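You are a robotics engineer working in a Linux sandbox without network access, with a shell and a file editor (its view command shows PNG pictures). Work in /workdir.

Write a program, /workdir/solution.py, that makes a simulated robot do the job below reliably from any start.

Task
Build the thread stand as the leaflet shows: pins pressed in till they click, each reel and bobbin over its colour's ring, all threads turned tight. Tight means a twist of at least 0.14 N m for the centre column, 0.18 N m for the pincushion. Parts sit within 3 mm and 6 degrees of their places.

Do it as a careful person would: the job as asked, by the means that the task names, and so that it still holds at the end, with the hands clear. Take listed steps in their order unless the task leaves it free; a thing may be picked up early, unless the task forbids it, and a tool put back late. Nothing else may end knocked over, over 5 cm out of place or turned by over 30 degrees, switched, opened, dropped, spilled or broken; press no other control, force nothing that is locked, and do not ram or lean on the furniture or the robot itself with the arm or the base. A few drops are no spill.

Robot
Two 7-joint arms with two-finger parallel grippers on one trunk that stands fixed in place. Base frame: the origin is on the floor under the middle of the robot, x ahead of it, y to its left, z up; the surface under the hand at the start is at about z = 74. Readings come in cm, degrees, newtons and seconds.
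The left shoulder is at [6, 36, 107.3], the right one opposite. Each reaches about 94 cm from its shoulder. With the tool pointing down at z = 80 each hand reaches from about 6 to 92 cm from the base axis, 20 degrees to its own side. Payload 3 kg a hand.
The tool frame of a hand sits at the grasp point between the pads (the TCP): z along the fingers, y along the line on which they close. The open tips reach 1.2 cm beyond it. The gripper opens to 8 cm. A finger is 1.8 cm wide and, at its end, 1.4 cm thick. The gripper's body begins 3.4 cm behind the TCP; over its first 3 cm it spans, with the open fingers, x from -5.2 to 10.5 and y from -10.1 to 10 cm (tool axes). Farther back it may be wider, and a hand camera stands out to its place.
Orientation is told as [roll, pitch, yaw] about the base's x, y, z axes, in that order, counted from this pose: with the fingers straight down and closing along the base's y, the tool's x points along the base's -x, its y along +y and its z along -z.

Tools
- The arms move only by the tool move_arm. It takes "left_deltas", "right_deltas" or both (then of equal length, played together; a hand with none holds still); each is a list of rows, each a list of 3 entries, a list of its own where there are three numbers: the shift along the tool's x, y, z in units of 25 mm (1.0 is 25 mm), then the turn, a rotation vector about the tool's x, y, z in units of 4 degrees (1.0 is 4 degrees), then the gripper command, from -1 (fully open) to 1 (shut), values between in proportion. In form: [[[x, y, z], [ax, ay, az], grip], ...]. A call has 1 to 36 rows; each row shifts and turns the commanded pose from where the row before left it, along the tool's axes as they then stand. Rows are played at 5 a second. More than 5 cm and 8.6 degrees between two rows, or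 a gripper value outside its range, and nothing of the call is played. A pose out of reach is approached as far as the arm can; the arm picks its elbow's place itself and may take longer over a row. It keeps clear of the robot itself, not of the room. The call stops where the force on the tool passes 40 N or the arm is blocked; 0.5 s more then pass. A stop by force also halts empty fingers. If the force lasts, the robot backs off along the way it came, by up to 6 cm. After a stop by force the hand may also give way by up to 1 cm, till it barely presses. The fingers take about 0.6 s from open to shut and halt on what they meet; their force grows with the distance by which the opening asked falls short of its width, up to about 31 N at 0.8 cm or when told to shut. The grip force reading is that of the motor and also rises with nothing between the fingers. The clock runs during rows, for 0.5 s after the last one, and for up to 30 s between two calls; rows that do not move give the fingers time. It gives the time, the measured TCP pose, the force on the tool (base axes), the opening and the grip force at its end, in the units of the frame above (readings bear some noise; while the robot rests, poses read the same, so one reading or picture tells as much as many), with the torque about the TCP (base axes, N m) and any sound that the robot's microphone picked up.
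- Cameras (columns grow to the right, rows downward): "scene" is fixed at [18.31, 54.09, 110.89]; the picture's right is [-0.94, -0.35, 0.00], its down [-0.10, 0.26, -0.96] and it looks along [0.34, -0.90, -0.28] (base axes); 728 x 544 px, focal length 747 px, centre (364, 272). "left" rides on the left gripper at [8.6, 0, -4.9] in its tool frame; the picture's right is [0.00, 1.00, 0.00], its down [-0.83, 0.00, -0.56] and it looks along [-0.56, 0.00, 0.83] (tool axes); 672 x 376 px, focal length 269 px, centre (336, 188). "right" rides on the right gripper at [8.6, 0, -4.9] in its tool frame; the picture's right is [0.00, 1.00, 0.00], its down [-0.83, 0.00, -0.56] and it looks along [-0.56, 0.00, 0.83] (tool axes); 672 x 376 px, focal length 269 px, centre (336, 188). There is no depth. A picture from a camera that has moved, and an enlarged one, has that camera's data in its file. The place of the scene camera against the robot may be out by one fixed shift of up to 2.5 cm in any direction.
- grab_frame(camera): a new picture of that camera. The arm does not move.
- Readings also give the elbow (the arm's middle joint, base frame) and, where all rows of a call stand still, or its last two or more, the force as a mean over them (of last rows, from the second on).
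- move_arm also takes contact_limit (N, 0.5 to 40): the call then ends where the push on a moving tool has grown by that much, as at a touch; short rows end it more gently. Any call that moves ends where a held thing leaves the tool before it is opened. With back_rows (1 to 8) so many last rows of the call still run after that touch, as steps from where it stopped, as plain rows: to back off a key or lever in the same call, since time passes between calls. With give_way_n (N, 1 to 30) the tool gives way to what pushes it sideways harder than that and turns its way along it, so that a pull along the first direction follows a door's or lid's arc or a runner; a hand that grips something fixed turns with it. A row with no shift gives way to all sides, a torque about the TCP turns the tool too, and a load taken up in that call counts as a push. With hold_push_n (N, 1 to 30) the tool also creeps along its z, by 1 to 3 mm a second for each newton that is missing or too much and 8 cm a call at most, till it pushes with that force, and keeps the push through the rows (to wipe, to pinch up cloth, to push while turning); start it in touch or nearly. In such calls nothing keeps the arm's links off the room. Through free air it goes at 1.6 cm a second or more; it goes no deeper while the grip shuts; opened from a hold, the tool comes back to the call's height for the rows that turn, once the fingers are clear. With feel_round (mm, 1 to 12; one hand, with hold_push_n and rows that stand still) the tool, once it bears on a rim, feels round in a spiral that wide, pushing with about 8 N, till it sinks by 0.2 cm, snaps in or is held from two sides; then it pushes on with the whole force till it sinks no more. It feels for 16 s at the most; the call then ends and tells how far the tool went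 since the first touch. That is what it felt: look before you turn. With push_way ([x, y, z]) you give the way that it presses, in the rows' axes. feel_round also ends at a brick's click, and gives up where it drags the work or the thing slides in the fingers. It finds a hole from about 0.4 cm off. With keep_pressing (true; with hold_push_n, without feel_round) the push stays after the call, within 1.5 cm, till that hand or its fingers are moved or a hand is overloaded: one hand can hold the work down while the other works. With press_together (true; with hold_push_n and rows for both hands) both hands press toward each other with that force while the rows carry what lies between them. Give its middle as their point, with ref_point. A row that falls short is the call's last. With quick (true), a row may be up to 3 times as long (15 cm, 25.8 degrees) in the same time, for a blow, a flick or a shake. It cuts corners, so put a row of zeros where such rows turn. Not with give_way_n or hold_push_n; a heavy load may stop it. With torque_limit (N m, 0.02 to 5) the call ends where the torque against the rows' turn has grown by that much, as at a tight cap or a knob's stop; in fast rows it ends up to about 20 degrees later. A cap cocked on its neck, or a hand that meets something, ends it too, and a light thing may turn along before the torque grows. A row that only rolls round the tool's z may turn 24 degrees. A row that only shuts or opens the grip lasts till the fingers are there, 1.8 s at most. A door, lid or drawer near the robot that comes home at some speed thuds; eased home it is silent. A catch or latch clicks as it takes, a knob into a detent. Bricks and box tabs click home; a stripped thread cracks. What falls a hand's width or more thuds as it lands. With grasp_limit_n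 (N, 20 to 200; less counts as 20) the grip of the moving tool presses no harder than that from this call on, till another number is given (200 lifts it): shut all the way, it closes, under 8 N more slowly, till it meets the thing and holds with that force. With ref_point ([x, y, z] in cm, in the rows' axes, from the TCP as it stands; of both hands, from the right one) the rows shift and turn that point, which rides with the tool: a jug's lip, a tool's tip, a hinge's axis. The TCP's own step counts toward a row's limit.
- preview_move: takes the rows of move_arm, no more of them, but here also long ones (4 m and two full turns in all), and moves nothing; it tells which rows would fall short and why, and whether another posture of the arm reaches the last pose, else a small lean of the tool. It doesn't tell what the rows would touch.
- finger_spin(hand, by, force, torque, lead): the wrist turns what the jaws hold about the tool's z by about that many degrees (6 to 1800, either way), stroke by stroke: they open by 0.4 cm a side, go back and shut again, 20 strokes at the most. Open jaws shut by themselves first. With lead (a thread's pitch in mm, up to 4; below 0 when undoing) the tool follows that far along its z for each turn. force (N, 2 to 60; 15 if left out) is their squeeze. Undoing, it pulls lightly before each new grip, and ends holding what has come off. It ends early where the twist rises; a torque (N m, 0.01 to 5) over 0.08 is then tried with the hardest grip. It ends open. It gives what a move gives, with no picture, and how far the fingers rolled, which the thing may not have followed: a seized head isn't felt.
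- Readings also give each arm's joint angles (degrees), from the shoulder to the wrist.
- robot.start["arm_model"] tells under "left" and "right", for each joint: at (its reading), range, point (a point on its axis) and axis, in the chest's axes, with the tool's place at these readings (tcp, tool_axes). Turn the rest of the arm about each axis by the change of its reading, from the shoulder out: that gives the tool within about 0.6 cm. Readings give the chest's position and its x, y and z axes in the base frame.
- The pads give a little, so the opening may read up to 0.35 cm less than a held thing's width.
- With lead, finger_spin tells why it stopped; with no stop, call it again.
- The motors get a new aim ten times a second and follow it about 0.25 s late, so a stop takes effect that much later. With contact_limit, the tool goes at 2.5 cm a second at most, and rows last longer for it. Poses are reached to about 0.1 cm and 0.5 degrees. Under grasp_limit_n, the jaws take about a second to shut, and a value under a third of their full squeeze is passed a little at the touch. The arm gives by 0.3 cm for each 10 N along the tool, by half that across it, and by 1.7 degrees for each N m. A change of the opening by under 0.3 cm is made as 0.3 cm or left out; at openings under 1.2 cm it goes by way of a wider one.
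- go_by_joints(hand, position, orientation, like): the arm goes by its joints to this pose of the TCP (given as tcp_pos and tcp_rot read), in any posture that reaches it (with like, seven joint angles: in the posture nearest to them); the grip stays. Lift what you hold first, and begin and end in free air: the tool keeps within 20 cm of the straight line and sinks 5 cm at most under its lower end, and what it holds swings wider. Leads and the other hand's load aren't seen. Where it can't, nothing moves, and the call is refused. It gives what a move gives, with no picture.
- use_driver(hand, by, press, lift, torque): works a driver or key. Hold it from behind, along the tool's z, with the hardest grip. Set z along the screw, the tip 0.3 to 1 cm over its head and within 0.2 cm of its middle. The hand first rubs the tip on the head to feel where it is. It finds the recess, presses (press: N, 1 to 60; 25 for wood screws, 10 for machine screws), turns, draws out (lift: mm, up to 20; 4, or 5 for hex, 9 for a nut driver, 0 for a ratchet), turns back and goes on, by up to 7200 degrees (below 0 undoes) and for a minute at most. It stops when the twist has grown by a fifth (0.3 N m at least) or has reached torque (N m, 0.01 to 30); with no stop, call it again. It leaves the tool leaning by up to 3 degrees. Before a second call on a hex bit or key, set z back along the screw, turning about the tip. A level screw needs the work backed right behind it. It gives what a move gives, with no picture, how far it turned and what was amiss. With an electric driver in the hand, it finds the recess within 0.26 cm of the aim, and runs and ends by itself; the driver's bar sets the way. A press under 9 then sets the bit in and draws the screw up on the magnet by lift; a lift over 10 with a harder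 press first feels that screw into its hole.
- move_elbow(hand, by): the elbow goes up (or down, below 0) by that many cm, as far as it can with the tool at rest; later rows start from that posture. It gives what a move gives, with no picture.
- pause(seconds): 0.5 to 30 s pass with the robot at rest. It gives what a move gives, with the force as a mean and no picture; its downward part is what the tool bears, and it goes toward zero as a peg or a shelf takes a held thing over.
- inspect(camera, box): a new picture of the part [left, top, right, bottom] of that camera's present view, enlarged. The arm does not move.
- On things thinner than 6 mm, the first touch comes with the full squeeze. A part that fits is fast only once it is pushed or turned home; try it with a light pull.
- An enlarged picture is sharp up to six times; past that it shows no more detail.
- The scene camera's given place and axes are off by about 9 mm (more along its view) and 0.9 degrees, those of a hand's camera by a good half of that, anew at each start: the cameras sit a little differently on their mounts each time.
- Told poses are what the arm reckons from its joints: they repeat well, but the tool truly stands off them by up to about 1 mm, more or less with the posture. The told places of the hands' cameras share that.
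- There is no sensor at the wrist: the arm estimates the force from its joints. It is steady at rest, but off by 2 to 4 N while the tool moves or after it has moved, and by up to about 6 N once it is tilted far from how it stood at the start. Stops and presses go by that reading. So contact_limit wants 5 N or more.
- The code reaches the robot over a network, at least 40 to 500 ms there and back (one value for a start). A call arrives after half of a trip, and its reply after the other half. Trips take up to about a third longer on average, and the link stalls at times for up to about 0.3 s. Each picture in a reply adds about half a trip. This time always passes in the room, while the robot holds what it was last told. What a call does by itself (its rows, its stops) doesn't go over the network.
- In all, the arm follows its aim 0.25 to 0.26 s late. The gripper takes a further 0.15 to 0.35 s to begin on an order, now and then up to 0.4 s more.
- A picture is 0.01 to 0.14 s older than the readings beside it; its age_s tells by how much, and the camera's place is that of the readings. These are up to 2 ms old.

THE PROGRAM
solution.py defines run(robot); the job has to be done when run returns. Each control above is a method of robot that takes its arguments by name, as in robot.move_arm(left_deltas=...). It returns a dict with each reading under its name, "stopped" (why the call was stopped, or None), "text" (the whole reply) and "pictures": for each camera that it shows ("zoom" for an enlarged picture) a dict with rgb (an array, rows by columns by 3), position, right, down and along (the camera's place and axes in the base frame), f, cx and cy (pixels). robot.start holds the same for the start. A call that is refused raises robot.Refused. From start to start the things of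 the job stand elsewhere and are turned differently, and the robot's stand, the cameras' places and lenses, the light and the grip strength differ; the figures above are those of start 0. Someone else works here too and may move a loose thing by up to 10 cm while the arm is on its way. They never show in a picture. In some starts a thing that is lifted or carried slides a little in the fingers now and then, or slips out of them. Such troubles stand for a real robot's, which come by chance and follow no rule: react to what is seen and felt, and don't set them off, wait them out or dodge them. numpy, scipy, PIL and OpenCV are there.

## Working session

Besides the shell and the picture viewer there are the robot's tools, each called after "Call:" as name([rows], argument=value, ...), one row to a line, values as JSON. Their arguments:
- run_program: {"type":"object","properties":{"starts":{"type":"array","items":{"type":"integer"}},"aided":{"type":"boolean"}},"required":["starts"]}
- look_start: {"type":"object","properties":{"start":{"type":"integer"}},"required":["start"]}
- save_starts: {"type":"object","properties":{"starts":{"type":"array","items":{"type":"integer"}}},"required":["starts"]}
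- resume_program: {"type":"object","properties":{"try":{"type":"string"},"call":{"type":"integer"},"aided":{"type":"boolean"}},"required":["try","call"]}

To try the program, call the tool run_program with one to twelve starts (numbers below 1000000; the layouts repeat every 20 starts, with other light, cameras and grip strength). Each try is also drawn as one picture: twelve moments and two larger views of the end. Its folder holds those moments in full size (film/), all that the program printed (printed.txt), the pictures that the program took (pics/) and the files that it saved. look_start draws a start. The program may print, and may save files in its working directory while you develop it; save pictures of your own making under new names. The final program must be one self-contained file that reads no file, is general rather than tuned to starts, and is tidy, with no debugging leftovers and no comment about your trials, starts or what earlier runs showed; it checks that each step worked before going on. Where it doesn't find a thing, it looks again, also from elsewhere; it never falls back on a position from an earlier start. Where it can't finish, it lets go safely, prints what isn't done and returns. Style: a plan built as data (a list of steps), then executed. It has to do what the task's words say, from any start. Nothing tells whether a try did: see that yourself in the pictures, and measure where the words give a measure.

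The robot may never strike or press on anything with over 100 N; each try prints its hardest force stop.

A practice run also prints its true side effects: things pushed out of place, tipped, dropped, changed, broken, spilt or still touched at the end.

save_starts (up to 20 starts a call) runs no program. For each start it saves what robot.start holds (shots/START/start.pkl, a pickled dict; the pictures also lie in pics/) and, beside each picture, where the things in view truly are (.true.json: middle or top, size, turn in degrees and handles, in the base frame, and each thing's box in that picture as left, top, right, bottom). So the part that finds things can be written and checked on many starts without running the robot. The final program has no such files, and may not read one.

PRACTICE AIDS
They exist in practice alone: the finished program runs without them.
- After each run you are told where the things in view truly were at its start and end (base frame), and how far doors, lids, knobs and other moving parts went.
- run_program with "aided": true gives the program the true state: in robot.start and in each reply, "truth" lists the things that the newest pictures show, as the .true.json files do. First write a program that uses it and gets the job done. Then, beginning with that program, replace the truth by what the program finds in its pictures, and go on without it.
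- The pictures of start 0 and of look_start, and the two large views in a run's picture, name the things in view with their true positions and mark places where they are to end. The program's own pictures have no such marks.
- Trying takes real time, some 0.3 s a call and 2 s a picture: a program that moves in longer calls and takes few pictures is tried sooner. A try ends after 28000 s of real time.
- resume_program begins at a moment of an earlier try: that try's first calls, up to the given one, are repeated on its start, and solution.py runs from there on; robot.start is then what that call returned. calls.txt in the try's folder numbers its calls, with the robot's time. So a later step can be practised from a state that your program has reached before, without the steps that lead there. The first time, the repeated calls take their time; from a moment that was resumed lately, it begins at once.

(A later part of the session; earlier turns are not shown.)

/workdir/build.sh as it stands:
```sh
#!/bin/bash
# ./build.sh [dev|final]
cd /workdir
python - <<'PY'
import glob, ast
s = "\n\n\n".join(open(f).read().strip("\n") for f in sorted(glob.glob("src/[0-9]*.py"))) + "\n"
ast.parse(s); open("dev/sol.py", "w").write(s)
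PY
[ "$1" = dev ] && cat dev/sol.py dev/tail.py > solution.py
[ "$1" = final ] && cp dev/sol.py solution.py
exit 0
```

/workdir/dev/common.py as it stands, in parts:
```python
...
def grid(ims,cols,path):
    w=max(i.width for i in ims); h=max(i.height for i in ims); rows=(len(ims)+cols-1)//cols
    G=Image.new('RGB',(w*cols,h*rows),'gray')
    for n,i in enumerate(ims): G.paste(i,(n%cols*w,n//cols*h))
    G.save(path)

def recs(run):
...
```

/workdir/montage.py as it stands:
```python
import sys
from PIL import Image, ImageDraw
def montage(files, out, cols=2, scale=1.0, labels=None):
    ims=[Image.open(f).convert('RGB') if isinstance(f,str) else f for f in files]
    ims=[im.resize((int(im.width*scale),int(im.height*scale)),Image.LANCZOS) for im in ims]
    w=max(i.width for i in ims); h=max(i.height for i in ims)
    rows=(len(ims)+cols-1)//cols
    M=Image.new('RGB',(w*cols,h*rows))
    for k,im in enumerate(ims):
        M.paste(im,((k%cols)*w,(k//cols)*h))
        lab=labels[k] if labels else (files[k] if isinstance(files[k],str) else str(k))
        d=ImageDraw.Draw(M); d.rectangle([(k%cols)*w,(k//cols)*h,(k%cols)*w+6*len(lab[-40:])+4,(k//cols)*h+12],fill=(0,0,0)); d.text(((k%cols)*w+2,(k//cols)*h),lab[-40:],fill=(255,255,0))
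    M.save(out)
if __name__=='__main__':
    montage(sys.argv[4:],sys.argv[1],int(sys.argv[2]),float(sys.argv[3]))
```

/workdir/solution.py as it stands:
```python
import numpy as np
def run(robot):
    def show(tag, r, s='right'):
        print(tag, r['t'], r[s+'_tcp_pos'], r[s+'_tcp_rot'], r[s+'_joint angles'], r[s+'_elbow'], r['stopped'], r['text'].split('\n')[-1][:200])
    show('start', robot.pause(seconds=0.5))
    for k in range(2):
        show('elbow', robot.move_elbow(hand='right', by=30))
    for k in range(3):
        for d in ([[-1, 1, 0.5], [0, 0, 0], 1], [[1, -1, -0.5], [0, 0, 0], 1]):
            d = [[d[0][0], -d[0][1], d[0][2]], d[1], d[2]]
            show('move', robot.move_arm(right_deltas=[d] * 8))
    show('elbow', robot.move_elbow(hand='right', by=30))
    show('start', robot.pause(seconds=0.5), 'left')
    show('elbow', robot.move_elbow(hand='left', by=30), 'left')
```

```bash
cd /workdir && cat src/60_job.py
```

```text
# ---------------------------------------------------------------- the job

# A part, how it is gripped, its seat on the base (place and height), the height at which it meets
# its pin, stud or hole, how it is finished there, and for a thread the torque in N m.
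Step = namedtuple("Step", "part shape grip place height entry finish torque", defaults=[None])

COLUMN_GRIP = Grip(8.7, (5.8, 4.3, 2.8), (0,), 4.4, (1.9, 3.5))
PIN_GRIP = Grip(6.6, (4.5, 3.0, 6.0), (0,), 1.8, (EMPTY, 0.8))
REEL_GRIP = Grip(3.8, (3.2, 2.1), (0,), 4.4, (2.6, 3.5))
BOBBIN_GRIP = Grip(1.4, (1.2, 0.6), (0,), 3.3, (1.6, 2.4))
THIMBLE_GRIP = Grip(2.4, (1.9, 1.2), (0,), 2.9, (1.0, 2.0))
DISH_GRIP = Grip(2.05, (2.05,), (4.6, -4.6), 2.2, (EMPTY, 0.8))
CUSHION_GRIP = Grip(3.2, (3.0,), (0,), 5.4, (2.4, 4.5))
PIN_TIP, COLUMN_TIP = DECK - PIN_FOOT + PIN.height, DECK + COLUMN.height

PLAN = [
    Step("centre column", COLUMN, COLUMN_GRIP, CENTRE, DECK, DECK + STUD.height, "screw", 0.25),
    *[Step(f"pin for the {colour} ring", PIN, PIN_GRIP, place, DECK - PIN_FOOT, DECK, "click") for colour, place in RINGS.items()],
    *[Step(f"{colour} reel", reel_shape(colour), REEL_GRIP, place, 2.5, PIN_TIP, "rest") for colour, place in RINGS.items()],
    *[Step(f"{colour} bobbin", bobbin_shape(colour), BOBBIN_GRIP, place, 6.7, PIN_TIP, "rest") for colour, place in RINGS.items()],
    Step("thimble", THIMBLE, THIMBLE_GRIP, PEG_PLACE, DECK, DECK + PEG.height, "rest"),
    Step("button dish", DISH, DISH_GRIP, CENTRE, 10.7, COLUMN_TIP, "rest"),
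    Step("pincushion", CUSHION, CUSHION_GRIP, CENTRE, 11.2, COLUMN_TIP, "screw", 0.3),
]

# For each way of finishing: the gaps that the part may drop, and the most that the hand may slant.
FINISHES = {"rest": ((0.1, 0.5, 0.9), 65), "click": ((0,), 12), "screw": ((0,), 0)}
# Looks over the bench before anything is known, as TCP place, yaw and tilt.
FIRST_LOOKS = [((41, -36, 107), 0, 0), ((41, -4, 107), 0, 0), ((48, -22, 107), 0, 15), ((44, -48, 107), 25, -5),
               ((46, -12, 107), -30, 0), ((46, -30, 112), -15, 5)]
# Closer looks, as a place on the table seen from the rack, distance and tilt.
CLOSER_LOOKS = [((-11, y), 27, 30) for y in (5, -18, -41)] + [((7, y), 30, 15) for y in (-41, -18, 5)]
# Steps aside, along and across the hand, with which a part that stops at the mouth feels for its way in.
HOPS = np.array(sorted(lattice(spread(-0.8, 0.8, 0.05), spread(-0.5, 0.5, 0.05), [0]), key=lambda hop: length(hop * [0.65, 1, 0])))
THREAD_TURN = 1440
ATTEMPTS = 10


class Job:
    """Carries out the steps, checking each one."""

    def __init__(self, robot):
        self.arms = [Arm(robot, "right"), Arm(robot, "left")]
        self.arm, self.site = self.arms[0], None
        self.bench = Bench([Thing(step.part, step.shape) for step in PLAN])
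        self.grips = {step.part: step.grip for step in PLAN}
        self.planner = Planner(self.bench, self.arms, self.grips)

    def use(self, arm):
        """Makes this arm the working one, with the other out of its way."""
        for other in self.arms:
            if other is not arm and apart(other.pose, other.home)[0] > 5:
                other.travel(other.home, self.bench.cloud())
        self.arm = arm

    # ------------------------------------------------------------ looking

    def look(self, points=None):
        picture = self.arm.picture(points)
        self.bench.cover([picture], *([self.arm.held()] if self.arm.load else []))
        return picture

    def look_at(self, target, distance, yaw, tilt, points=None):
        self.arm.travel(self.planner.viewpoint(self.arm, target, distance, yaw, tilt), self.bench.cloud())
        return self.look(points)

    def looks_round(self, target, views, points=None):
        """Pictures of the target from these distances, yaws and tilts; the yaw counts from the arm's own heading."""
        heading = bearing(target - self.arm.shoulder)
        for distance, yaw, tilt in views:
            yield self.look_at(target, distance, heading + yaw, tilt, points)

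    def closer_looks(self, yaw=0):
        return [self.look_at(self.site.at((*place, 0)), distance, yaw, tilt) for place, distance, tilt in CLOSER_LOOKS]

    def balance_colours(self, pictures):
        self.arm.balance = colour_balance(self.bench["base"], pictures)
        for picture in pictures:
            picture.rebalance(self.arm.balance)

    def calibrate_camera(self, earlier=()):
        """Finds the mount error and the colour cast of the working arm's camera."""
        base = self.bench["base"]
        pictures = [*earlier, *self.looks_round(base.centre, ((20, -75, -5), (27, 0, 15), (20, 75, -5)), base.skin)]
        self.bench.cover(pictures)
        showing = [picture for picture in pictures if picture.shows(base.skin, "base").mean() > 0.5]
        mount, base = calibrate(base, showing)
        if judge(base, showing).edges < 0.6:
            raise Trouble("the base's rings don't match from one picture to the next")
        self.arm.mount = mount
        self.bench.put(base)
        self.balance_colours(pictures)
        for picture in pictures:
            picture.remount(mount)
        return pictures

    def find_fittings(self):
        """Finds the base, the rack and the leaflet, from as many places as that takes; gives the pictures."""
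        bench, pictures = self.bench, []
        for place, yaw, tilt in FIRST_LOOKS:
            self.arm.travel(Pose(place, hand_frame(yaw, tilt)), bench.cloud(), 0)
            pictures.append(self.look())
            if len(pictures) > 1 and bench.seek("base", pictures, np.array([58, -22]), 36):
                self.balance_colours(pictures)
                if (bench.seek("rack", pictures, bench["base"].centre, 40)
                        and bench.seek("leaflet", pictures, bench["rack"].pose.at((25, -22, 0)), 22)):
                    return pictures
        raise Trouble("the base, the rack and the leaflet are not all in sight")

    def survey(self):
        """Finds everything on the bench, and calibrates the cameras on the way."""
        bench = self.bench
        for arm in self.arms:
            arm.rise(106)
        for step in PLAN:
            bench.forget(step.part)
        self.use(self.arms[0])
        pictures = self.find_fittings()
        self.site = bench["rack"].pose
        bench.put(bench["next job"].posed(self.site))
        pictures = self.calibrate_camera(pictures + self.closer_looks())
        bench.refit("leaflet", pictures, 2)
        if not bench.refit("rack", pictures, 2):
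            raise Trouble("the rack is not where it first seemed to be")
        for step, hole in zip((step for step in PLAN if step.shape is PIN), RACK_HOLES):
            bench.mount(step.part, "rack", Pose((*hole, RACK_TOP - PIN_FOOT)))
        self.seek_everywhere(pictures)
        self.use(self.arms[1])
        self.calibrate_camera()
        return True

    def seek_everywhere(self, pictures):
        for name in sorted(self.bench.lost(), key=lambda name: -self.bench[name].shape.size):
            self.bench.seek(name, pictures, self.site.at((0, -18, 0)), 44)

    def seek_near(self, name):
        """Looks for a thing round its last place, from more and more sides."""
        target, pictures = np.append(self.bench.last_seen[name][:2], TABLE), []
        self.arm.rise(TABLE + 24)
        for picture in self.looks_round(target, ((28, 0, 20), (28, 70, 5), (28, -70, 5))):
            pictures.append(picture)
            if len(pictures) > 1 and self.bench.seek(name, pictures, target, 15):
                return

    def find_lost(self, *needed):
        """Looks for all things whose places are not known; the needed ones and the base have to turn up."""
        bench = self.bench
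        for name in bench.lost():
            if name in bench.last_seen:
                self.seek_near(name)
        for yaw in (35, -35):
            if bench.lost() and not self.arm.load:
                self.use(self.arms[0])
                self.seek_everywhere(self.closer_looks(yaw))
        for name in ("base", *needed):
            if bench[name].pose is None:
                raise Trouble(f"the {name} is nowhere in sight")

    def catch_up(self, names, picture):
        """Searches the picture for the things that have left their places, and says so."""
        for name in names:
            self.bench.forget(name)
        for name in names:
            self.bench.seek(name, [picture], self.bench.last_seen[name], 12)
        if names:
            raise Trouble(f"not in the expected place: {', '.join(names)}")

    # ------------------------------------------------------------ handling

    def pick(self, transfer):
        self.use(transfer.arm)
        arm, bench, name, tool = self.arm, self.bench, transfer.part.name, transfer.pick
        grip = self.grips[name]
        arm.travel(tool.raised(HOVER), bench.cloud(), grip.opening)
        picture = self.look()
        carrier = bench.riders.pop(name, [None])[0]
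        bench.put(transfer.part)
        if not bench.refit(name, [picture]):
            self.catch_up([carrier] * (carrier == "rack" and not bench.refit("rack", [picture])) + [name], picture)
        self.catch_up(bench.missing(picture), picture)
        part = bench[name]
        tool = part.pose @ transfer.part.pose.inverse() @ tool
        if apart(part.pose, transfer.part.pose)[1] > 12 or hand_room(tool[None], grip.opening, bench.cloud(name))[0] < 0.1:
            raise Trouble(f"the {name} lies otherwise than the grip was planned for")
        arm.glide(tool.raised(HOVER))
        arm.glide(tool, contact_limit=10)
        if apart(arm.pose, tool)[0] > 0.4:
            self.planner.shunned.append(tool)
            raise Trouble(f"the fingers don't get down to the {name}")
        arm.settle(tool)
        arm.grip(0)
        if not grip.widths[0] < arm.width < grip.widths[1]:
            arm.grip(grip.opening)
            self.planner.shunned.append(tool)
            raise Trouble(f"the fingers missed the {name}")
        held = arm.pose.inverse() @ part.pose
        arm.load = part.posed(held.shifted((0, (tool.inverse() @ part.pose).origin[1] - held.origin[1], 0)))
        bench.forget(name)

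    def tool_for(self, pose):
        """The tool pose, turned as little as can be, that brings the load's foot and axis to this pose."""
        held = self.arm.held().pose
        rotation = spin(unit(np.cross(held.axis, pose.axis)) * angle_between(held.axis, pose.axis))
        return self.arm.pose.turned(rotation, held.origin).shifted(pose.origin - held.origin)

    def measure_load(self, picture):
        """Corrects the load's pose in the fingers, where it may have slid or swung."""
        arm = self.arm
        tool, held = arm.pose, arm.held()
        steady = fit(held, [picture], ways((0.2, 0.2, 0), frame=tool.frame), (0.3, 0.15, 0.08, 0.05))
        slips = lattice(spread(-0.9, 0.9, 0.3), spread(-0.3, 1.5, 0.3), spread(-20, 20, 4))
        poses = tool @ Pose(np.insert(slips[:, :2], 1, 0, 1), turn("y", slips[:, 2])) @ arm.load.pose
        slid, score = search(held, poses, [picture], 0.3, ways((0.3, 0.2, 0.3), (0.3, 4, 0.3), tool.frame), 2)
        steady_score = merit(judge(steady, [picture]))
        print("   load", (tool.inverse() @ steady.pose).origin, steady_score, (tool.inverse() @ slid.pose).origin, (tool.inverse() @ slid.pose).axis, score)
        if max(score, steady_score) > GONE:
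            margin = 0.12 if length(steady.centre - held.centre) < 0.25 else 0
            arm.load = held.posed(tool.inverse() @ (slid if score > steady_score + margin else steady).pose)

    def line_up(self, goal):
        """Brings the load over its goal, seeing both in one picture; gives the goal as it is seen now."""
        arm, bench = self.arm, self.bench
        on_base, mounted = bench["base"].pose.inverse() @ goal.pose, bench.over_deck(goal.pose.origin)
        planned = arm.load.pose
        for _ in range(4):
            picture = self.look(np.vstack([arm.held().skin, goal.pose.at(circle(3, goal.lead, 8))]))
            self.measure_load(picture)
            if apart(arm.load.pose, planned)[1] > 8 or too_slanted(arm.load, goal):
                raise Trouble(f"the {arm.load.name} has swung in the fingers")
            if mounted:
                if not bench.track_stand(picture):
                    bench.forget("base")
                    raise Trouble("the base is not where it was")
                goal = goal._replace(pose=bench["base"].pose @ on_base)
            tool = self.tool_for(goal.pose.raised(goal.lead + 1.2))
            if length((tool.origin - arm.pose.origin) * LEVEL) < 0.35 and apart(tool, arm.pose)[1] < 3:
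                break
            arm.glide(tool)
        return goal

    def above(self, goal):
        """How far the load's foot is above its goal."""
        return self.arm.held().pose.height - goal.pose.height

    def lower(self, goal, gap):
        """Lowers the load till it touches something or is that gap above its goal; tells whether it is past the mouth."""
        self.arm.glide(self.arm.aim.raised(gap - self.above(goal)), 0.2, contact_limit=7)
        return self.above(goal) < max(goal.lead - 0.35, gap + 0.25)

    def aim_load(self, goal, misses):
        """Brings the load's foot just over the spot nearest to the goal's mouth that is not among the misses."""
        arm, foot = self.arm, self.arm.load.pose.origin
        hops = HOPS @ turn("z", yaw_of(arm.aim)).T
        for miss in misses:
            hops = hops[length((goal.pose.origin + hops - miss.at(foot)) * LEVEL) > 0.14]
        tool = self.tool_for(goal.pose.shifted(hops[0]).raised(goal.lead + 0.4))
        arm.dip(tool)
        arm.settle(tool, foot)

    def engage(self, goal, gap):
        """Gets the load onto its pin or into its hole, by sight and then by feel; gives the goal as it was last seen."""
        arm, misses = self.arm, []
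        for touches in (1, 6, 8):
            goal = self.line_up(goal)
            for _ in range(touches):
                self.aim_load(goal, misses)
                if self.lower(goal, gap):
                    return goal
                misses.append(arm.pose)
            # The touch tells the load's depth in the camera's line of sight, which the picture left open.
            error, sight = self.above(goal) - goal.lead, arm.load.centre - CAMERA.origin
            if 0.15 < error < 1.6:
                arm.load = arm.load.posed(arm.load.pose.shifted(-error * sight / (arm.pose.frame @ sight)[2]))
            arm.glide(arm.aim.raised(1))
        raise Trouble(f"the {arm.load.name} doesn't go in")

    def let_go(self):
        part = self.arm.unload()
        self.bench.put(part)
        self.arm.grip(self.grips[part.name].opening)

    def carry(self, goal, place, gap):
        """Takes the load to just over its goal."""
        self.arm.travel(place.raised(goal.lead + 1.2 - gap), self.bench.cloud())

    def set_down(self, *wished):
        """Puts the load down on the way, at the goal wished for or else wherever there is room."""
        arm = self.arm
        name = arm.load.name
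        for goal in chain(wished, *self.planner.stops(arm.held())):
            if placing := self.planner.placing(arm, goal):
                break
        else:
            raise Trouble(f"there is no place to put the {name} down")
        place, gap = placing
        self.carry(goal, place, gap)
        if standing(goal.pose):
            self.engage(goal, gap - 0.1)
        else:
            arm.glide(place, 0.2, contact_limit=7)
        self.let_go()
        if standing(goal.pose):
            self.bench.put(self.bench[name].posed(goal.pose))

    # ------------------------------------------------------------ finishing

    def seat(self, step):
        return Goal(self.bench["base"].pose @ Pose((*step.place, step.height)), step.entry - step.height, *FINISHES[step.finish])

    def looks_seated(self, step, pictures):
        """Whether the pictures show the step's part on its seat."""
        part = self.bench[step.part].posed(self.seat(step).pose)
        seen = fit(part, pictures, ways((0.05, 0.05, 0.3)), (0.3, 0.15, 0.06))
        print("seated?", step.part, np.array(judge(seen, pictures)), seen.centre - part.centre)
        return merit(judge(seen, pictures)) > 0.3 and length(seen.centre - part.centre) < 0.3

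    def leave(self, step, goal):
        """Lets go of the part, and looks whether it stays on its seat."""
        arm, bench = self.arm, self.bench
        self.let_go()
        bench.put(bench[step.part].posed(goal.pose))
        arm.glide(arm.aim.raised(3.5), 1)
        picture = self.look(np.vstack([bench[step.part].skin, goal.pose.at(circle(3, 0, 8))]))
        bench.track_stand(picture)
        if not self.looks_seated(step, [picture]):
            bench.forget(step.part)
            raise Trouble(f"the {step.part} is not seen on its seat")

    def rest(self, step, goal, gap):
        for _ in range(2):
            if self.above(goal) > gap + 0.25:
                self.lower(goal, gap)
        self.leave(step, goal)

    def click(self, step, goal, gap):
        """Presses the pin in till it is heard to click, or else is both felt and seen to be home."""
        if any("snap" in self.arm.rest(8, hold_push_n=force)["text"] for force in (20, 25, 30)):
            self.let_go()
        elif self.above(goal) < 0.2:
            self.leave(step, goal)
        else:
            raise Trouble(f"the {step.part} doesn't click")

    def screw(self, step, goal, gap):
        """Turns the part till it is tight; a thread that binds early, or never, is undone again."""
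        arm, bench = self.arm, self.bench
        bench.put(arm.unload())
        rolled, tight = arm.screw(2.5 * THREAD_TURN, step.torque)
        home = tight and rolled > 0.8 * THREAD_TURN
        if not home:
            arm.screw(-min(rolled, THREAD_TURN) - 180, 1.5 * step.torque)
        arm.grip(step.grip.opening)
        if not home:
            raise Trouble(f"the {step.part} doesn't run home on its thread")

    # ------------------------------------------------------------ the steps

    def bring_out(self, step):
        """Moves the step's part, if need be, out of a place where the growing stand would wall it in."""
        if self.arm.load:
            self.set_down()
        self.find_lost()
        part, later = self.bench[step.part], Planner(self.bench.copy(), self.arms, self.grips)
        if part not in self.bench.loose():
            return True
        for earlier in PLAN[:PLAN.index(step)]:
            later.bench.mount(earlier.part, "base", Pose((*earlier.place, earlier.height)))
        cost_now, cost_later = (min((pick[0].min() for pick in planner.picks(part, step.grip)), default=np.inf)
                                for planner in (self.planner, later))
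        if cost_later > max(cost_now + 1, 3):
            if transfer := self.planner.relay(part, step.grip, later.onward(step.grip, self.seat(step))):
                self.pick(transfer)
                self.set_down(transfer.goal)
        return True

    def fetch(self, step):
        """Picks the step's part up; tells whether that grip takes it to its seat, or else puts it down on the way."""
        goal = self.seat(step)
        transfer = self.planner.next_move(self.bench[step.part], goal)
        self.pick(transfer)
        if transfer.goal is not goal:
            self.set_down(transfer.goal)
        return transfer.goal is goal

    def deliver(self, step):
        """Fits the load to the step's seat; tells whether it could, or else puts it down to grip it anew."""
        goal = self.seat(step)
        placing = self.arm.load.name == step.part and self.planner.placing(self.arm, goal)
        if not placing:
            self.set_down()
            return False
        place, gap = placing
        self.carry(goal, place, gap)
        getattr(self, step.finish)(step, self.engage(goal, gap), gap)
        return True

    def fit_part(self, step):
        """Moves the step's part to its seat, or one stop nearer to it; tells whether it is seated."""
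        arm, bench = self.arm, self.bench
        self.find_lost(*[step.part] * (not arm.load))
        part = bench[step.part]
        there = step.finish != "screw" and part.pose is not None and length(part.pose.origin - self.seat(step).pose.origin) < 0.3
        if not (there or (arm.load or self.fetch(step)) and self.deliver(step)):
            return False
        bench.mount(step.part, "base", Pose((*step.place, step.height)))
        if step.finish != "rest" or step.shape is DISH:
            bench.fixed.add(step.part)
        return True

    def review(self):
        """Looks round the finished stand; tells whether all the parts that merely rest there are still seated."""
        base = self.bench["base"]
        stand = np.vstack([self.bench[step.part].skin for step in PLAN])
        pictures = list(self.looks_round(base.centre + 5 * UP, ((26, -70, -10), (26, 0, -10), (26, 70, -10)), stand))
        for step in PLAN:
            if step.finish == "rest" and judge(self.bench[step.part], pictures).shown > 1 and not self.looks_seated(step, pictures):
                print(f"the {step.part} is no longer seen on its seat")
        return True

    def withdraw(self):
        """Puts down whatever is still held, and takes the hands clear."""
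        if self.arm.load and not self.persist(lambda: self.set_down() or True, attempts=3) and self.arm.load:
            self.arm.glide(self.arm.aim.raised(TABLE - self.arm.held().skin[:, 2].min()), 0.3, contact_limit=7)
            self.let_go()
        self.arm.rise(TABLE + 30)
        self.arm.travel(self.arm.home, self.bench.cloud())
        return True

    def persist(self, action, *arguments, attempts=ATTEMPTS):
        """Repeats the action till it tells that it has worked; tells whether it ever did."""
        for _ in range(attempts):
            try:
                if action(*arguments):
                    return True
            except Trouble as trouble:
                print(trouble)
                if isinstance(trouble, Slipped):
                    self.bench.last_seen[trouble.part.name] = trouble.part.centre
        return False


def run(robot):
    job, to_do = Job(robot), list(PLAN)
    if job.persist(job.survey, attempts=4):
        for step in PLAN:
            job.persist(job.bring_out, step, attempts=4)
        while to_do and job.persist(job.fit_part, to_do[0]):
            to_do.pop(0)
    if not to_do:
        job.persist(job.review, attempts=1)
    job.persist(job.withdraw, attempts=2)
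    print("Not done: " + ", ".join(step.part for step in to_do) if to_do else "The thread stand is built.")
```

```bash
cd /workdir && cat dev/tail.py dev/common.py dev/log.sh dev/ov.py; ls runs; ls dev
```

```text
# ================= DEV TAIL
import time as _time, pickle as _pickle, traceback as _tb, os as _os, re as _re
from PIL import Image as _Im, ImageDraw as _Dr
np.set_printoptions(precision=2, suppress=True, linewidth=200)
_S = dict(n=0, t=0, t0=_time.time(), job=None, pend=[], pics=0, truth={}, recs=[])
def _f(v, d=2): return '[' + ' '.join(f'{x:.{d}f}' for x in np.ravel(v)) + ']'
def _tilt(t): return np.degrees(np.arctan2(t.frame[2, 0], -t.frame[2, 2]))
def _p(p): return 'None' if p is None else f'{_f(p.origin)} ax{_f(p.axis)}'
def _flush():
    job = _S['job']
    for n, tag, pic, arm, tool in _S['pend']:
        things = [t for t in job.bench.known() if hasattr(t.shape, 'marks')]
        if arm.load: things.append(arm.load.posed(tool @ arm.load.pose))
        k = 1.5
        im = _Im.fromarray(np.clip(pic.raw, 0, 255).astype(np.uint8)).resize(tuple(int(v * k) for v in pic.size), _Im.LANCZOS); d = _Dr.Draw(im)
        for t in things:
            m = t.shape.marks(t.pose, pic.eye, 0.15); W = t.pose.at(m.points)
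            px, _ = pic.project(W); ok = pic.shows(W, t.name)
            for (u, v), w in zip((px[ok] + 0.5) * k, m.weights[ok]): d.point([u, v], fill=(0, 255, 0) if w > 0.9 else (255, 0, 255))
        d.text((3, 3), f'{n} {tag}', fill=(255, 255, 255))
        im.save(f'o{n:03d}.jpg', quality=85)
    _S['pend'] = []
class _Robot:
    def __init__(s, r): s._r = r; s.start = r.start; s.Refused = r.Refused
    def __getattr__(s, name):
        def call(**kw):
            if name not in ('grab_frame', 'inspect'): _flush()
            _S['n'] += 1
            r = getattr(s._r, name)(**kw)
            for t in r.get('truth', []) or []: _S['truth'][t['name']] = t
            if name in ('grab_frame', 'inspect'):
                _S['shot'] = {k: v for k, v in list(r['pictures'].values())[0].items() if k != 'rgb'}
                return r
            side = 'left' if 'left_deltas' in kw or kw.get('hand') == 'left' else 'right' if name != 'pause' else _S['job'].arm.side
            rows = len(kw.get(side + '_deltas', [])); opts = {k: v for k, v in kw.items() if 'deltas' not in k and k != 'hand'}
            extra = [l for l in r['text'].split('\n') if not _re.match(r'(t|left_\w+( angles)?|right_\w+( angles)?|chest \w+):', l) and "picture" not in l and l.strip() and "mean force" not in l and "allow a turn" not in l]
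            print(f"  {_S['n']:3d} t{r.get('t', 0):.0f} {side[0]} {name[:6]}{rows or ''} {opts or ''} {_f(r[side + '_tcp_pos'])} {_f(r[side + '_tcp_rot'], 1)} F{_f(r[side + '_ft_force'], 0)} w{r[side + '_grip_width']:.2f} J{_f(r[side + '_joint angles'], 0)} {' | '.join(extra)[:400]}")
            return r
        return call
def _wrap(cls, name, show=None):
    old = getattr(cls, name)
    def new(self, *a, **k):
        t0 = _time.time(); r = old(self, *a, **k)
        print(f'   {name}', show(self, r, *a) if show else '', f'({_time.time() - t0:.0f}s)' if _time.time() - t0 > 3 else '')
        return r
    setattr(cls, name, new)
_init = Job.__init__
def _i(self, robot): _init(self, robot); _S['job'] = self
Job.__init__ = _i
_look = Job.look
def _l(self, points=None):
    pic = _look(self, points); import sys
    tag = sys._getframe(1).f_code.co_name + '/' + sys._getframe(2).f_code.co_name
    _S['pend'].append((_S['n'], tag, pic, self.arm, self.arm.pose)); print(f"  {_S['n']:3d} picture {tag}")
    dump = lambda p: None if p is None else (np.array(p.origin), np.array(p.frame))
    a = self.arm; b = self.bench
    _S['recs'].append(dict(n=_S['n'], tag=tag, shot=_S['shot'], side=a.side, mount=a.mount, balance=a.balance, tool=dump(a.pose), width=a.width,
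        load=a.load and (a.load.name, dump(a.load.pose)), things={n: dump(t.pose) for n, t in b.things.items()},
        riders={n: (c, dump(p)) for n, (c, p) in b.riders.items()}, fixed=set(b.fixed), truth=dict(_S['truth'])))
    return pic
Job.look = _l
_wrap(Bench, 'seek', lambda s, r, n, *a: f'{n} {r} {_p(s[n].pose)}' + (f' {_f(judge(s[n], a[0]))}' if r else ''))
_wrap(Bench, 'refit', lambda s, r, n, *a: f'{n} {r} {_p(s[n].pose)} {_f(judge(s[n], a[0]))}')
_wrap(Bench, 'track_stand', lambda s, r, p: f"{r} {_f(s['base'].pose.origin)} {bearing(s['base'].pose.frame[:, 0]):.1f} " + ' '.join(_f(np.array(judge(s[n], [p]))[[0, 2]]) for n in ('base', *sorted(s.fixed))))
_wrap(Job, 'calibrate_camera', lambda s, r, *a: f"{s.arm.side} {_f(s.arm.mount)} {_f(s.arm.balance)} base {_f(s.bench['base'].pose.origin)} {bearing(s.bench['base'].pose.frame[:, 0]):.1f}")
_wrap(Job, 'measure_load', lambda s, r, p: f'{_p(s.arm.load.pose)} {_f(judge(s.arm.load.posed(s.arm.pose @ s.arm.load.pose), [p]))}')
_wrap(Job, 'pick', lambda s, r, t: f'{t.part.name} held {_p(s.arm.load.pose)}')
_wrap(Job, 'lower', lambda s, r, g, gap: f'{r} above {s.above(g):.2f} lead {g.lead:.2f} gap {gap:.2f} foot {_f((turn("z", -yaw_of(s.arm.pose)) @ (s.arm.held().pose.origin - g.pose.origin))[:2])} load {_f(s.arm.load.pose.origin)}')
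_wrap(Planner, 'next_move', lambda s, t, p, g: f"{t.part.name} {t.arm.side} cost {t.cost:.1f} yaw {wrapped(yaw_of(t.pick)):.0f} tilt {_tilt(t.pick):.0f} roll {roll_of(t.pick):.0f} {'direct' if t.goal is g else 'RELAY ' + _p(t.goal.pose)}")
_co = Job.fit_part
def _c(self, step):
    print(f"=== {step.part} call {_S['n']} wall {_time.time() - _S['t0']:.0f}")
    return _co(self, step)
Job.fit_part = _c
_ti = Trouble.__init__
Trouble.__init__ = lambda s, m: _ti(s, '!! ' + m)
_run = run
def run(robot):
    try: _run(_Robot(robot))
    except Exception: print(_tb.format_exc())
    _flush(); _pickle.dump(_S['recs'], open('recs.pkl', 'wb'))
    print(f"=== END calls {_S['n']} wall {_time.time() - _S['t0']:.0f}")
import sys,time,pickle,glob,os; sys.path.insert(0,'/workdir/dev'); sys.path.insert(0,'/workdir')
from sol import *
from PIL import Image, ImageDraw
from montage import montage
def overlay(pic,things,scale=1,spacing=0.12,color=(0,255,0),mask=False):
    rgb=pic.raw.copy()
    if mask:
        near=np.min(list(pic.layers.values()),0).repeat(2,0).repeat(2,1)[:pic.size[1],:pic.size[0]]; rgb[np.isfinite(near)]*=0.6
    im=Image.fromarray(np.clip(rgb,0,255).astype(np.uint8)).resize(tuple(int(v*scale) for v in pic.size),Image.LANCZOS); d=ImageDraw.Draw(im)
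    for t in things:
        if t is None or t.pose is None or not hasattr(t.shape,'marks'): continue
        m=t.shape.marks(t.pose,pic.eye,spacing); W=t.pose.at(m.points)
        px,dep=pic.project(W); ok=pic.shows(W,t.name)
        for (u,v),w,o in zip((px+0.5)*scale,m.weights,ok):
            if o: d.point([u,v],fill=color if w>0.9 else (255,0,255))
    return im
SH={'centre column':COLUMN,'reel pin':PIN,'thimble':THIMBLE,'button dish':DISH,'pincushion':CUSHION}
for h in RINGS: SH[h+' reel']=reel_shape(h); SH[h+' bobbin']=bobbin_shape(h)
def truth_thing(t):
    n=t['name']; c=np.array(t['centre'],float); sh=SH.get(n)
    if sh is None: return None
    fr=turn('z',t['yaw'])@turn('y',t['tilt'])
    o=c-fr@sh.middle
    if t['tilt']==0 and abs(o[2]-74)<0.15: o[2]=74
    return Thing(n,sh,Pose(o,fr))
def load(f):
    D=pickle.load(open(f,'rb')); w=8 if '009_' in f else 0
    D['pics']=[(k,Picture(s,np.zeros(6),(1,1,1),fingers_at(Pose(*tp),w))) for k,s,tp in D['shots']]
    return D
def loadcal(f):
    D=load(f); mount,bal=pickle.load(open(f.replace('data.pkl','cal.pkl'),'rb'))
    for k,p in D['pics']: p.remount(mount); p.rebalance(bal)
    D['W']={n:Pose(o,fr) for n,o,fr in pickle.load(open(f.replace('data.pkl','world.pkl'),'rb'))}
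    D['P']=lambda *ks:[p for k,p in D['pics'] if k in ks]
    return D
def crop(p,things,c,r=48,scale=3):
    u,v=p.project(c)[0]; return overlay(p,things,scale,0.25).crop(tuple(int(scale*x) for x in (u-r,v-r,u+r,v+r)))

def plan_view(b,marks=(),title='',k=6):
    im=Image.new('RGB',(90*k,70*k),'white'); d=ImageDraw.Draw(im)
    xy=lambda p:((25-p[1])*k,(97-p[0])*k)
    for t in b.known():
        for p in t.skin:
            g=int(np.clip((p[2]-74)*20,0,255)); d.point(xy(p),fill=(g,100,255-g))
    for p in marks:
        u,v=xy(p); d.ellipse([u-3,v-3,u+3,v+3],outline='red')
    d.text((3,3),title,fill='black'); return im
def grid(ims,cols,path):
    w=max(i.width for i in ims); h=max(i.height for i in ims); rows=(len(ims)+cols-1)//cols
    G=Image.new('RGB',(w*cols,h*rows),'gray')
    for n,i in enumerate(ims): G.paste(i,(n%cols*w,n//cols*h))
    G.save(path)

def recs(run):
    import json
    run=glob.glob(f'/workdir/runs/{run}*')[0]; out={}
    for r in pickle.load(open(run+'/recs.pkl','rb')):
        r['dir']=run; out[r['n']]=r
    files={}
    for j in glob.glob(run+'/pics/*.json'):
        if 'true' in j: continue
        d=json.load(open(j)); files[(tuple(d['position']),round(d['f'],1),d.get('age_s'))]=j[:-5]+'.png'
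    for r in out.values():
        s=r['shot']; r['file']=files.get((tuple(s['position']),round(s['f'],1),s.get('age_s')))
    return out
def rec_pic(r,mount=None,balance=None):
    shot=dict(r['shot'],rgb=np.array(Image.open(r['file']).convert('RGB')))
    return Picture(shot,r['mount'] if mount is None else mount,r['balance'] if balance is None else balance,fingers_at(Pose(*r['tool']),r['width']))
def rec_bench(r):
    b=Bench([Thing(s.part,s.shape) for s in PLAN])
    for n,p in r['things'].items(): b.put(b[n].posed(p and Pose(*p)))
    b.riders={n:(c,Pose(*p)) for n,(c,p) in r['riders'].items()}; b.fixed=set(r['fixed'])
    return b
def rec_load(r,b): return r['load'] and b[r['load'][0]].posed(Pose(*r['load'][1]))
#!/bin/bash
sed -E 's/ ?\|? ?(left|right)_mean force: \[[^]]*\]//g; s/ ?\|? ?(left|right) joints allow[^]]*\]//g; s/np.float64//g' "$1/printed.txt"
# ov.py RUN n1 n2 ... : grid of overlay pictures
import sys,glob
from PIL import Image
run=glob.glob(f'/workdir/runs/{sys.argv[1]}*')[0]; ns=[int(a) for a in sys.argv[2:]]
ims=[Image.open(f'{run}/o{n:03d}.jpg') for n in ns]; cols=1 if len(ims)==1 else 2 if len(ims)<=6 else 3
w,h=(1008,564) if cols<3 else (672,376)
G=Image.new('RGB',(w*cols,h*((len(ims)+cols-1)//cols)))
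for i,m in enumerate(ims): G.paste(m.resize((w,h),Image.LANCZOS),(i%cols*w,i//cols*h))
G.save('/workdir/pics/a.png')
002_start1
003_start0
004_start0
005_start1
006_start1
007_start1
008_start1
009_start20
009_start21
009_start22
009_start23
009_start24
009_start25
009_start26
009_start27
009_start28
009_start29
010_start30
011_start31
011_start32
011_start33
011_start34
011_start35
011_start36
011_start37
011_start38
011_start39
012_start30
013_start30
014_start21
015_start21
015_start22
015_start23
016_start21
017_start21
018_start23
019_start22
019_start24
019_start25
019_start26
019_start27
019_start28
020_start28
021_start28
__pycache__
cal009.pkl
collector.py
common.py
lib0.py
log.sh
m1.py
m2.py
meas.py
mos.py
ov.py
rims.py
settle_run.py
shape_run.py
sol.py
t1.py
t10.py
t11.py
t12.py
t13.py
t14.py
t15.py
t16.py
t17.py
t18.py
t19.py
t2.py
t20.py
t21.py
t22.py
t23.py
t24.py
t3.py
t30.py
t31.py
t32.py
t33.py
t34.py
t35.py
t36.py
t4.py
t5.py
t6.py
t7.py
t8.py
t9.py
tail.py
touch.py
x004.npy
z.py
```

```bash
cd /workdir && ./build.sh dev && dev/log.sh runs/019_start22 | grep -n -E "!!|===|seek|left the tool" | cut -c1-220 | head -70; ls runs/019_start22 | head -80 | tr '\n' ' '
```

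```text
7:   seek base True [44.74 -20.40 74.00] ax[0.00 0.00 1.00] [0.61 0.62 2.00] (9s)
8:   seek rack True [49.43 0.32 74.00] ax[0.00 0.00 1.00] [0.46 0.98 2.00] (6s)
9:   seek leaflet True [68.81 -30.09 74.00] ax[0.00 0.00 1.00] [0.30 0.82 1.55] 
31:   seek centre column True [38.10 -44.89 75.66] ax[0.98 -0.19 0.00] [0.59 0.97 5.89] (78s)
32:   seek button dish True [57.80 -43.49 74.00] ax[0.00 0.00 1.00] [0.78 0.99 4.64] (5s)
33:   seek pincushion True [41.15 -36.81 74.00] ax[0.00 0.00 1.00] [0.79 0.97 7.40] (4s)
34:   seek green reel True [43.97 -5.62 74.00] ax[0.00 0.00 1.00] [0.84 0.90 7.69] (4s)
35:   seek blue reel True [44.27 9.49 74.00] ax[0.00 0.00 1.00] [0.84 0.92 5.48] (4s)
36:   seek yellow reel True [32.95 -8.67 74.00] ax[0.00 0.00 1.00] [0.84 0.93 5.20] (5s)
37:   seek red reel True [58.99 2.86 74.00] ax[0.00 0.00 1.00] [0.85 0.86 4.23] (4s)
38:   seek thimble True [62.83 -18.32 74.00] ax[0.00 0.00 1.00] [0.83 0.90 6.62] (8s)
39:   seek green bobbin True [44.29 -0.12 74.00] ax[0.00 0.00 1.00] [0.82 0.94 6.41] (7s)
40:   seek blue bobbin True [31.17 -13.98 74.00] ax[0.00 0.00 1.00] [0.83 0.87 5.01] (5s)
41:   seek yellow bobbin True [60.95 10.77 74.00] ax[0.00 0.00 1.00] [0.78 0.94 4.00] (6s)
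42:   seek red bobbin True [57.10 -26.39 74.00] ax[0.00 0.00 1.00] [0.82 0.98 10.00] (6s)
51:=== centre column call 31 wall 234
72:=== centre column call 45 wall 276
98:=== pin for the green ring call 63 wall 370
122:=== pin for the blue ring call 79 wall 404
164:=== pin for the yellow ring call 108 wall 451
189:=== pin for the red ring call 125 wall 477
201:  134 t469 r move_a20  [49.21 7.47 86.11] [0.1 -0.3 90.1] F[-2 2 0] w0.00 J[42 28 3 114 -2 39 -44] stopped in row 6 (right hand): the held thing left the tool; the commanded pose is now the measured one
203:!! the pin for the red ring slipped out of the fingers
204:=== pin for the red ring call 135 wall 488
210:   seek pin for the red ring True [49.71 7.40 74.80] ax[0.98 0.18 -0.08] [0.53 1.00 1.20] (5s)
211:!! no grip on the pin for the red ring leads to its place
212:=== pin for the red ring call 140 wall 499
213:!! no grip on the pin for the red ring leads to its place
214:=== pin for the red ring call 140 wall 500
215:!! no grip on the pin for the red ring leads to its place
216:=== pin for the red ring call 140 wall 501
217:!! no grip on the pin for the red ring leads to its place
218:=== pin for the red ring call 140 wall 502
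219:!! no grip on the pin for the red ring leads to its place
220:=== pin for the red ring call 140 wall 503
221:!! no grip on the pin for the red ring leads to its place
222:=== pin for the red ring call 140 wall 503
223:!! no grip on the pin for the red ring leads to its place
224:=== pin for the red ring call 140 wall 504
225:!! no grip on the pin for the red ring leads to its place
226:=== pin for the red ring call 140 wall 505
227:!! no grip on the pin for the red ring leads to its place
231:=== END calls 142 wall 512
calls.txt film film.png o004.jpg o006.jpg o008.jpg o010.jpg o012.jpg o014.jpg o016.jpg o018.jpg o020.jpg o022.jpg o024.jpg o027.jpg o029.jpg o031.jpg o034.jpg o040.jpg o047.jpg o055.jpg o065.jpg o072.jpg o084.jpg o092.jpg o099.jpg o113.jpg o120.jpg o130.jpg o138.jpg o140.jpg pics printed.txt recs.pkl solution.py 
```

View /workdir/start0/pics/000_scene.png

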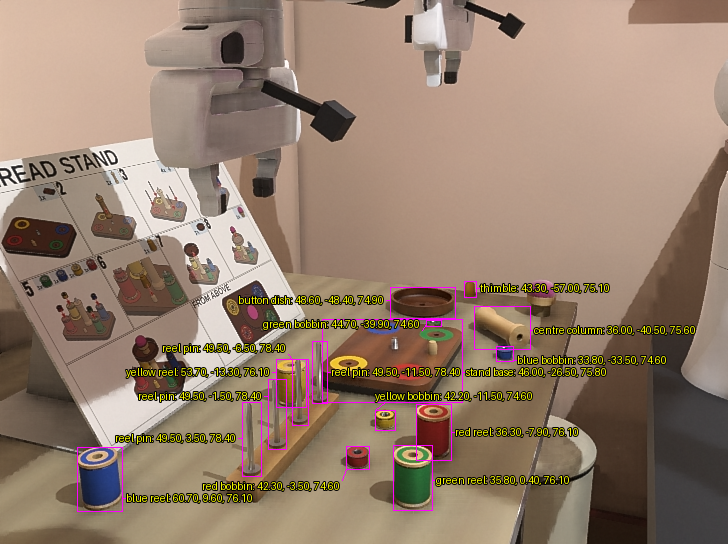

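```bash
cd /workdir && for s in 25 26; do dev/log.sh runs/019_start$s | grep -E "!!|seek pin|left the tool|picture seek|picture looks" | cut -c1-200 | uniq | tail -14; done; python - <<'E'
import sys; sys.path.insert(0,'dev')
from common import *
ims=[]
for run in ('019_start22','019_start25','019_start26'):
    R=recs(run); ns=sorted(R)[-2:]
    print(run,ns,[R[n]['tag'] for n in ns])
    for n in ns: ims.append(Image.open(R[n]['file']).convert('RGB').resize((1008,564),Image.LANCZOS))
grid(ims,2,'pics/a.png')
E
```

```text
   seek pincushion True [63.12 -46.37 74.00] ax[0.00 0.00 1.00] [0.86 0.87 4.95] (5s)
!! the pin for the red ring has swung in the fingers
   seek pin for the red ring True [61.58 -14.30 74.28] ax[-0.13 0.88 0.46] [0.51 1.00 1.30] (5s)
!! the pin for the red ring is not seen on its seat
   seek pin for the red ring True [64.44 -20.38 74.25] ax[-0.14 -0.88 0.44] [0.59 1.00 1.03] (5s)
!! no grip on the pin for the red ring leads to its place
   seek pincushion True [46.92 -49.84 74.00] ax[0.00 0.00 1.00] [0.84 0.85 2.97] (5s)
   57 t201 r move_a16  [61.03 -22.63 87.63] [0.1 0.3 4.1] F[1 -1 -0] w0.93 J[-34 30 49 122 -33 43 32] stopped in row 12 (right hand): the held thing left the tool; the commanded pose is now the measur
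!! the centre column slipped out of the fingers
!! the pin for the green ring has swung in the fingers
   seek pin for the green ring True [68.66 -15.28 74.15] ax[-0.11 -0.85 0.51] [0.55 1.00 1.00] (6s)
!! the pin for the green ring is not seen on its seat
   seek pin for the green ring True [57.63 -28.91 74.85] ax[-0.12 -0.99 -0.11] [0.52 1.00 0.75] (6s)
!! no grip on the pin for the green ring leads to its place
019_start22 [138, 140] ['look_at/looks_round', 'look_at/looks_round']
019_start25 [157, 159] ['look_at/looks_round', 'look_at/looks_round']
019_start26 [111, 113] ['look_at/looks_round', 'look_at/looks_round']
```

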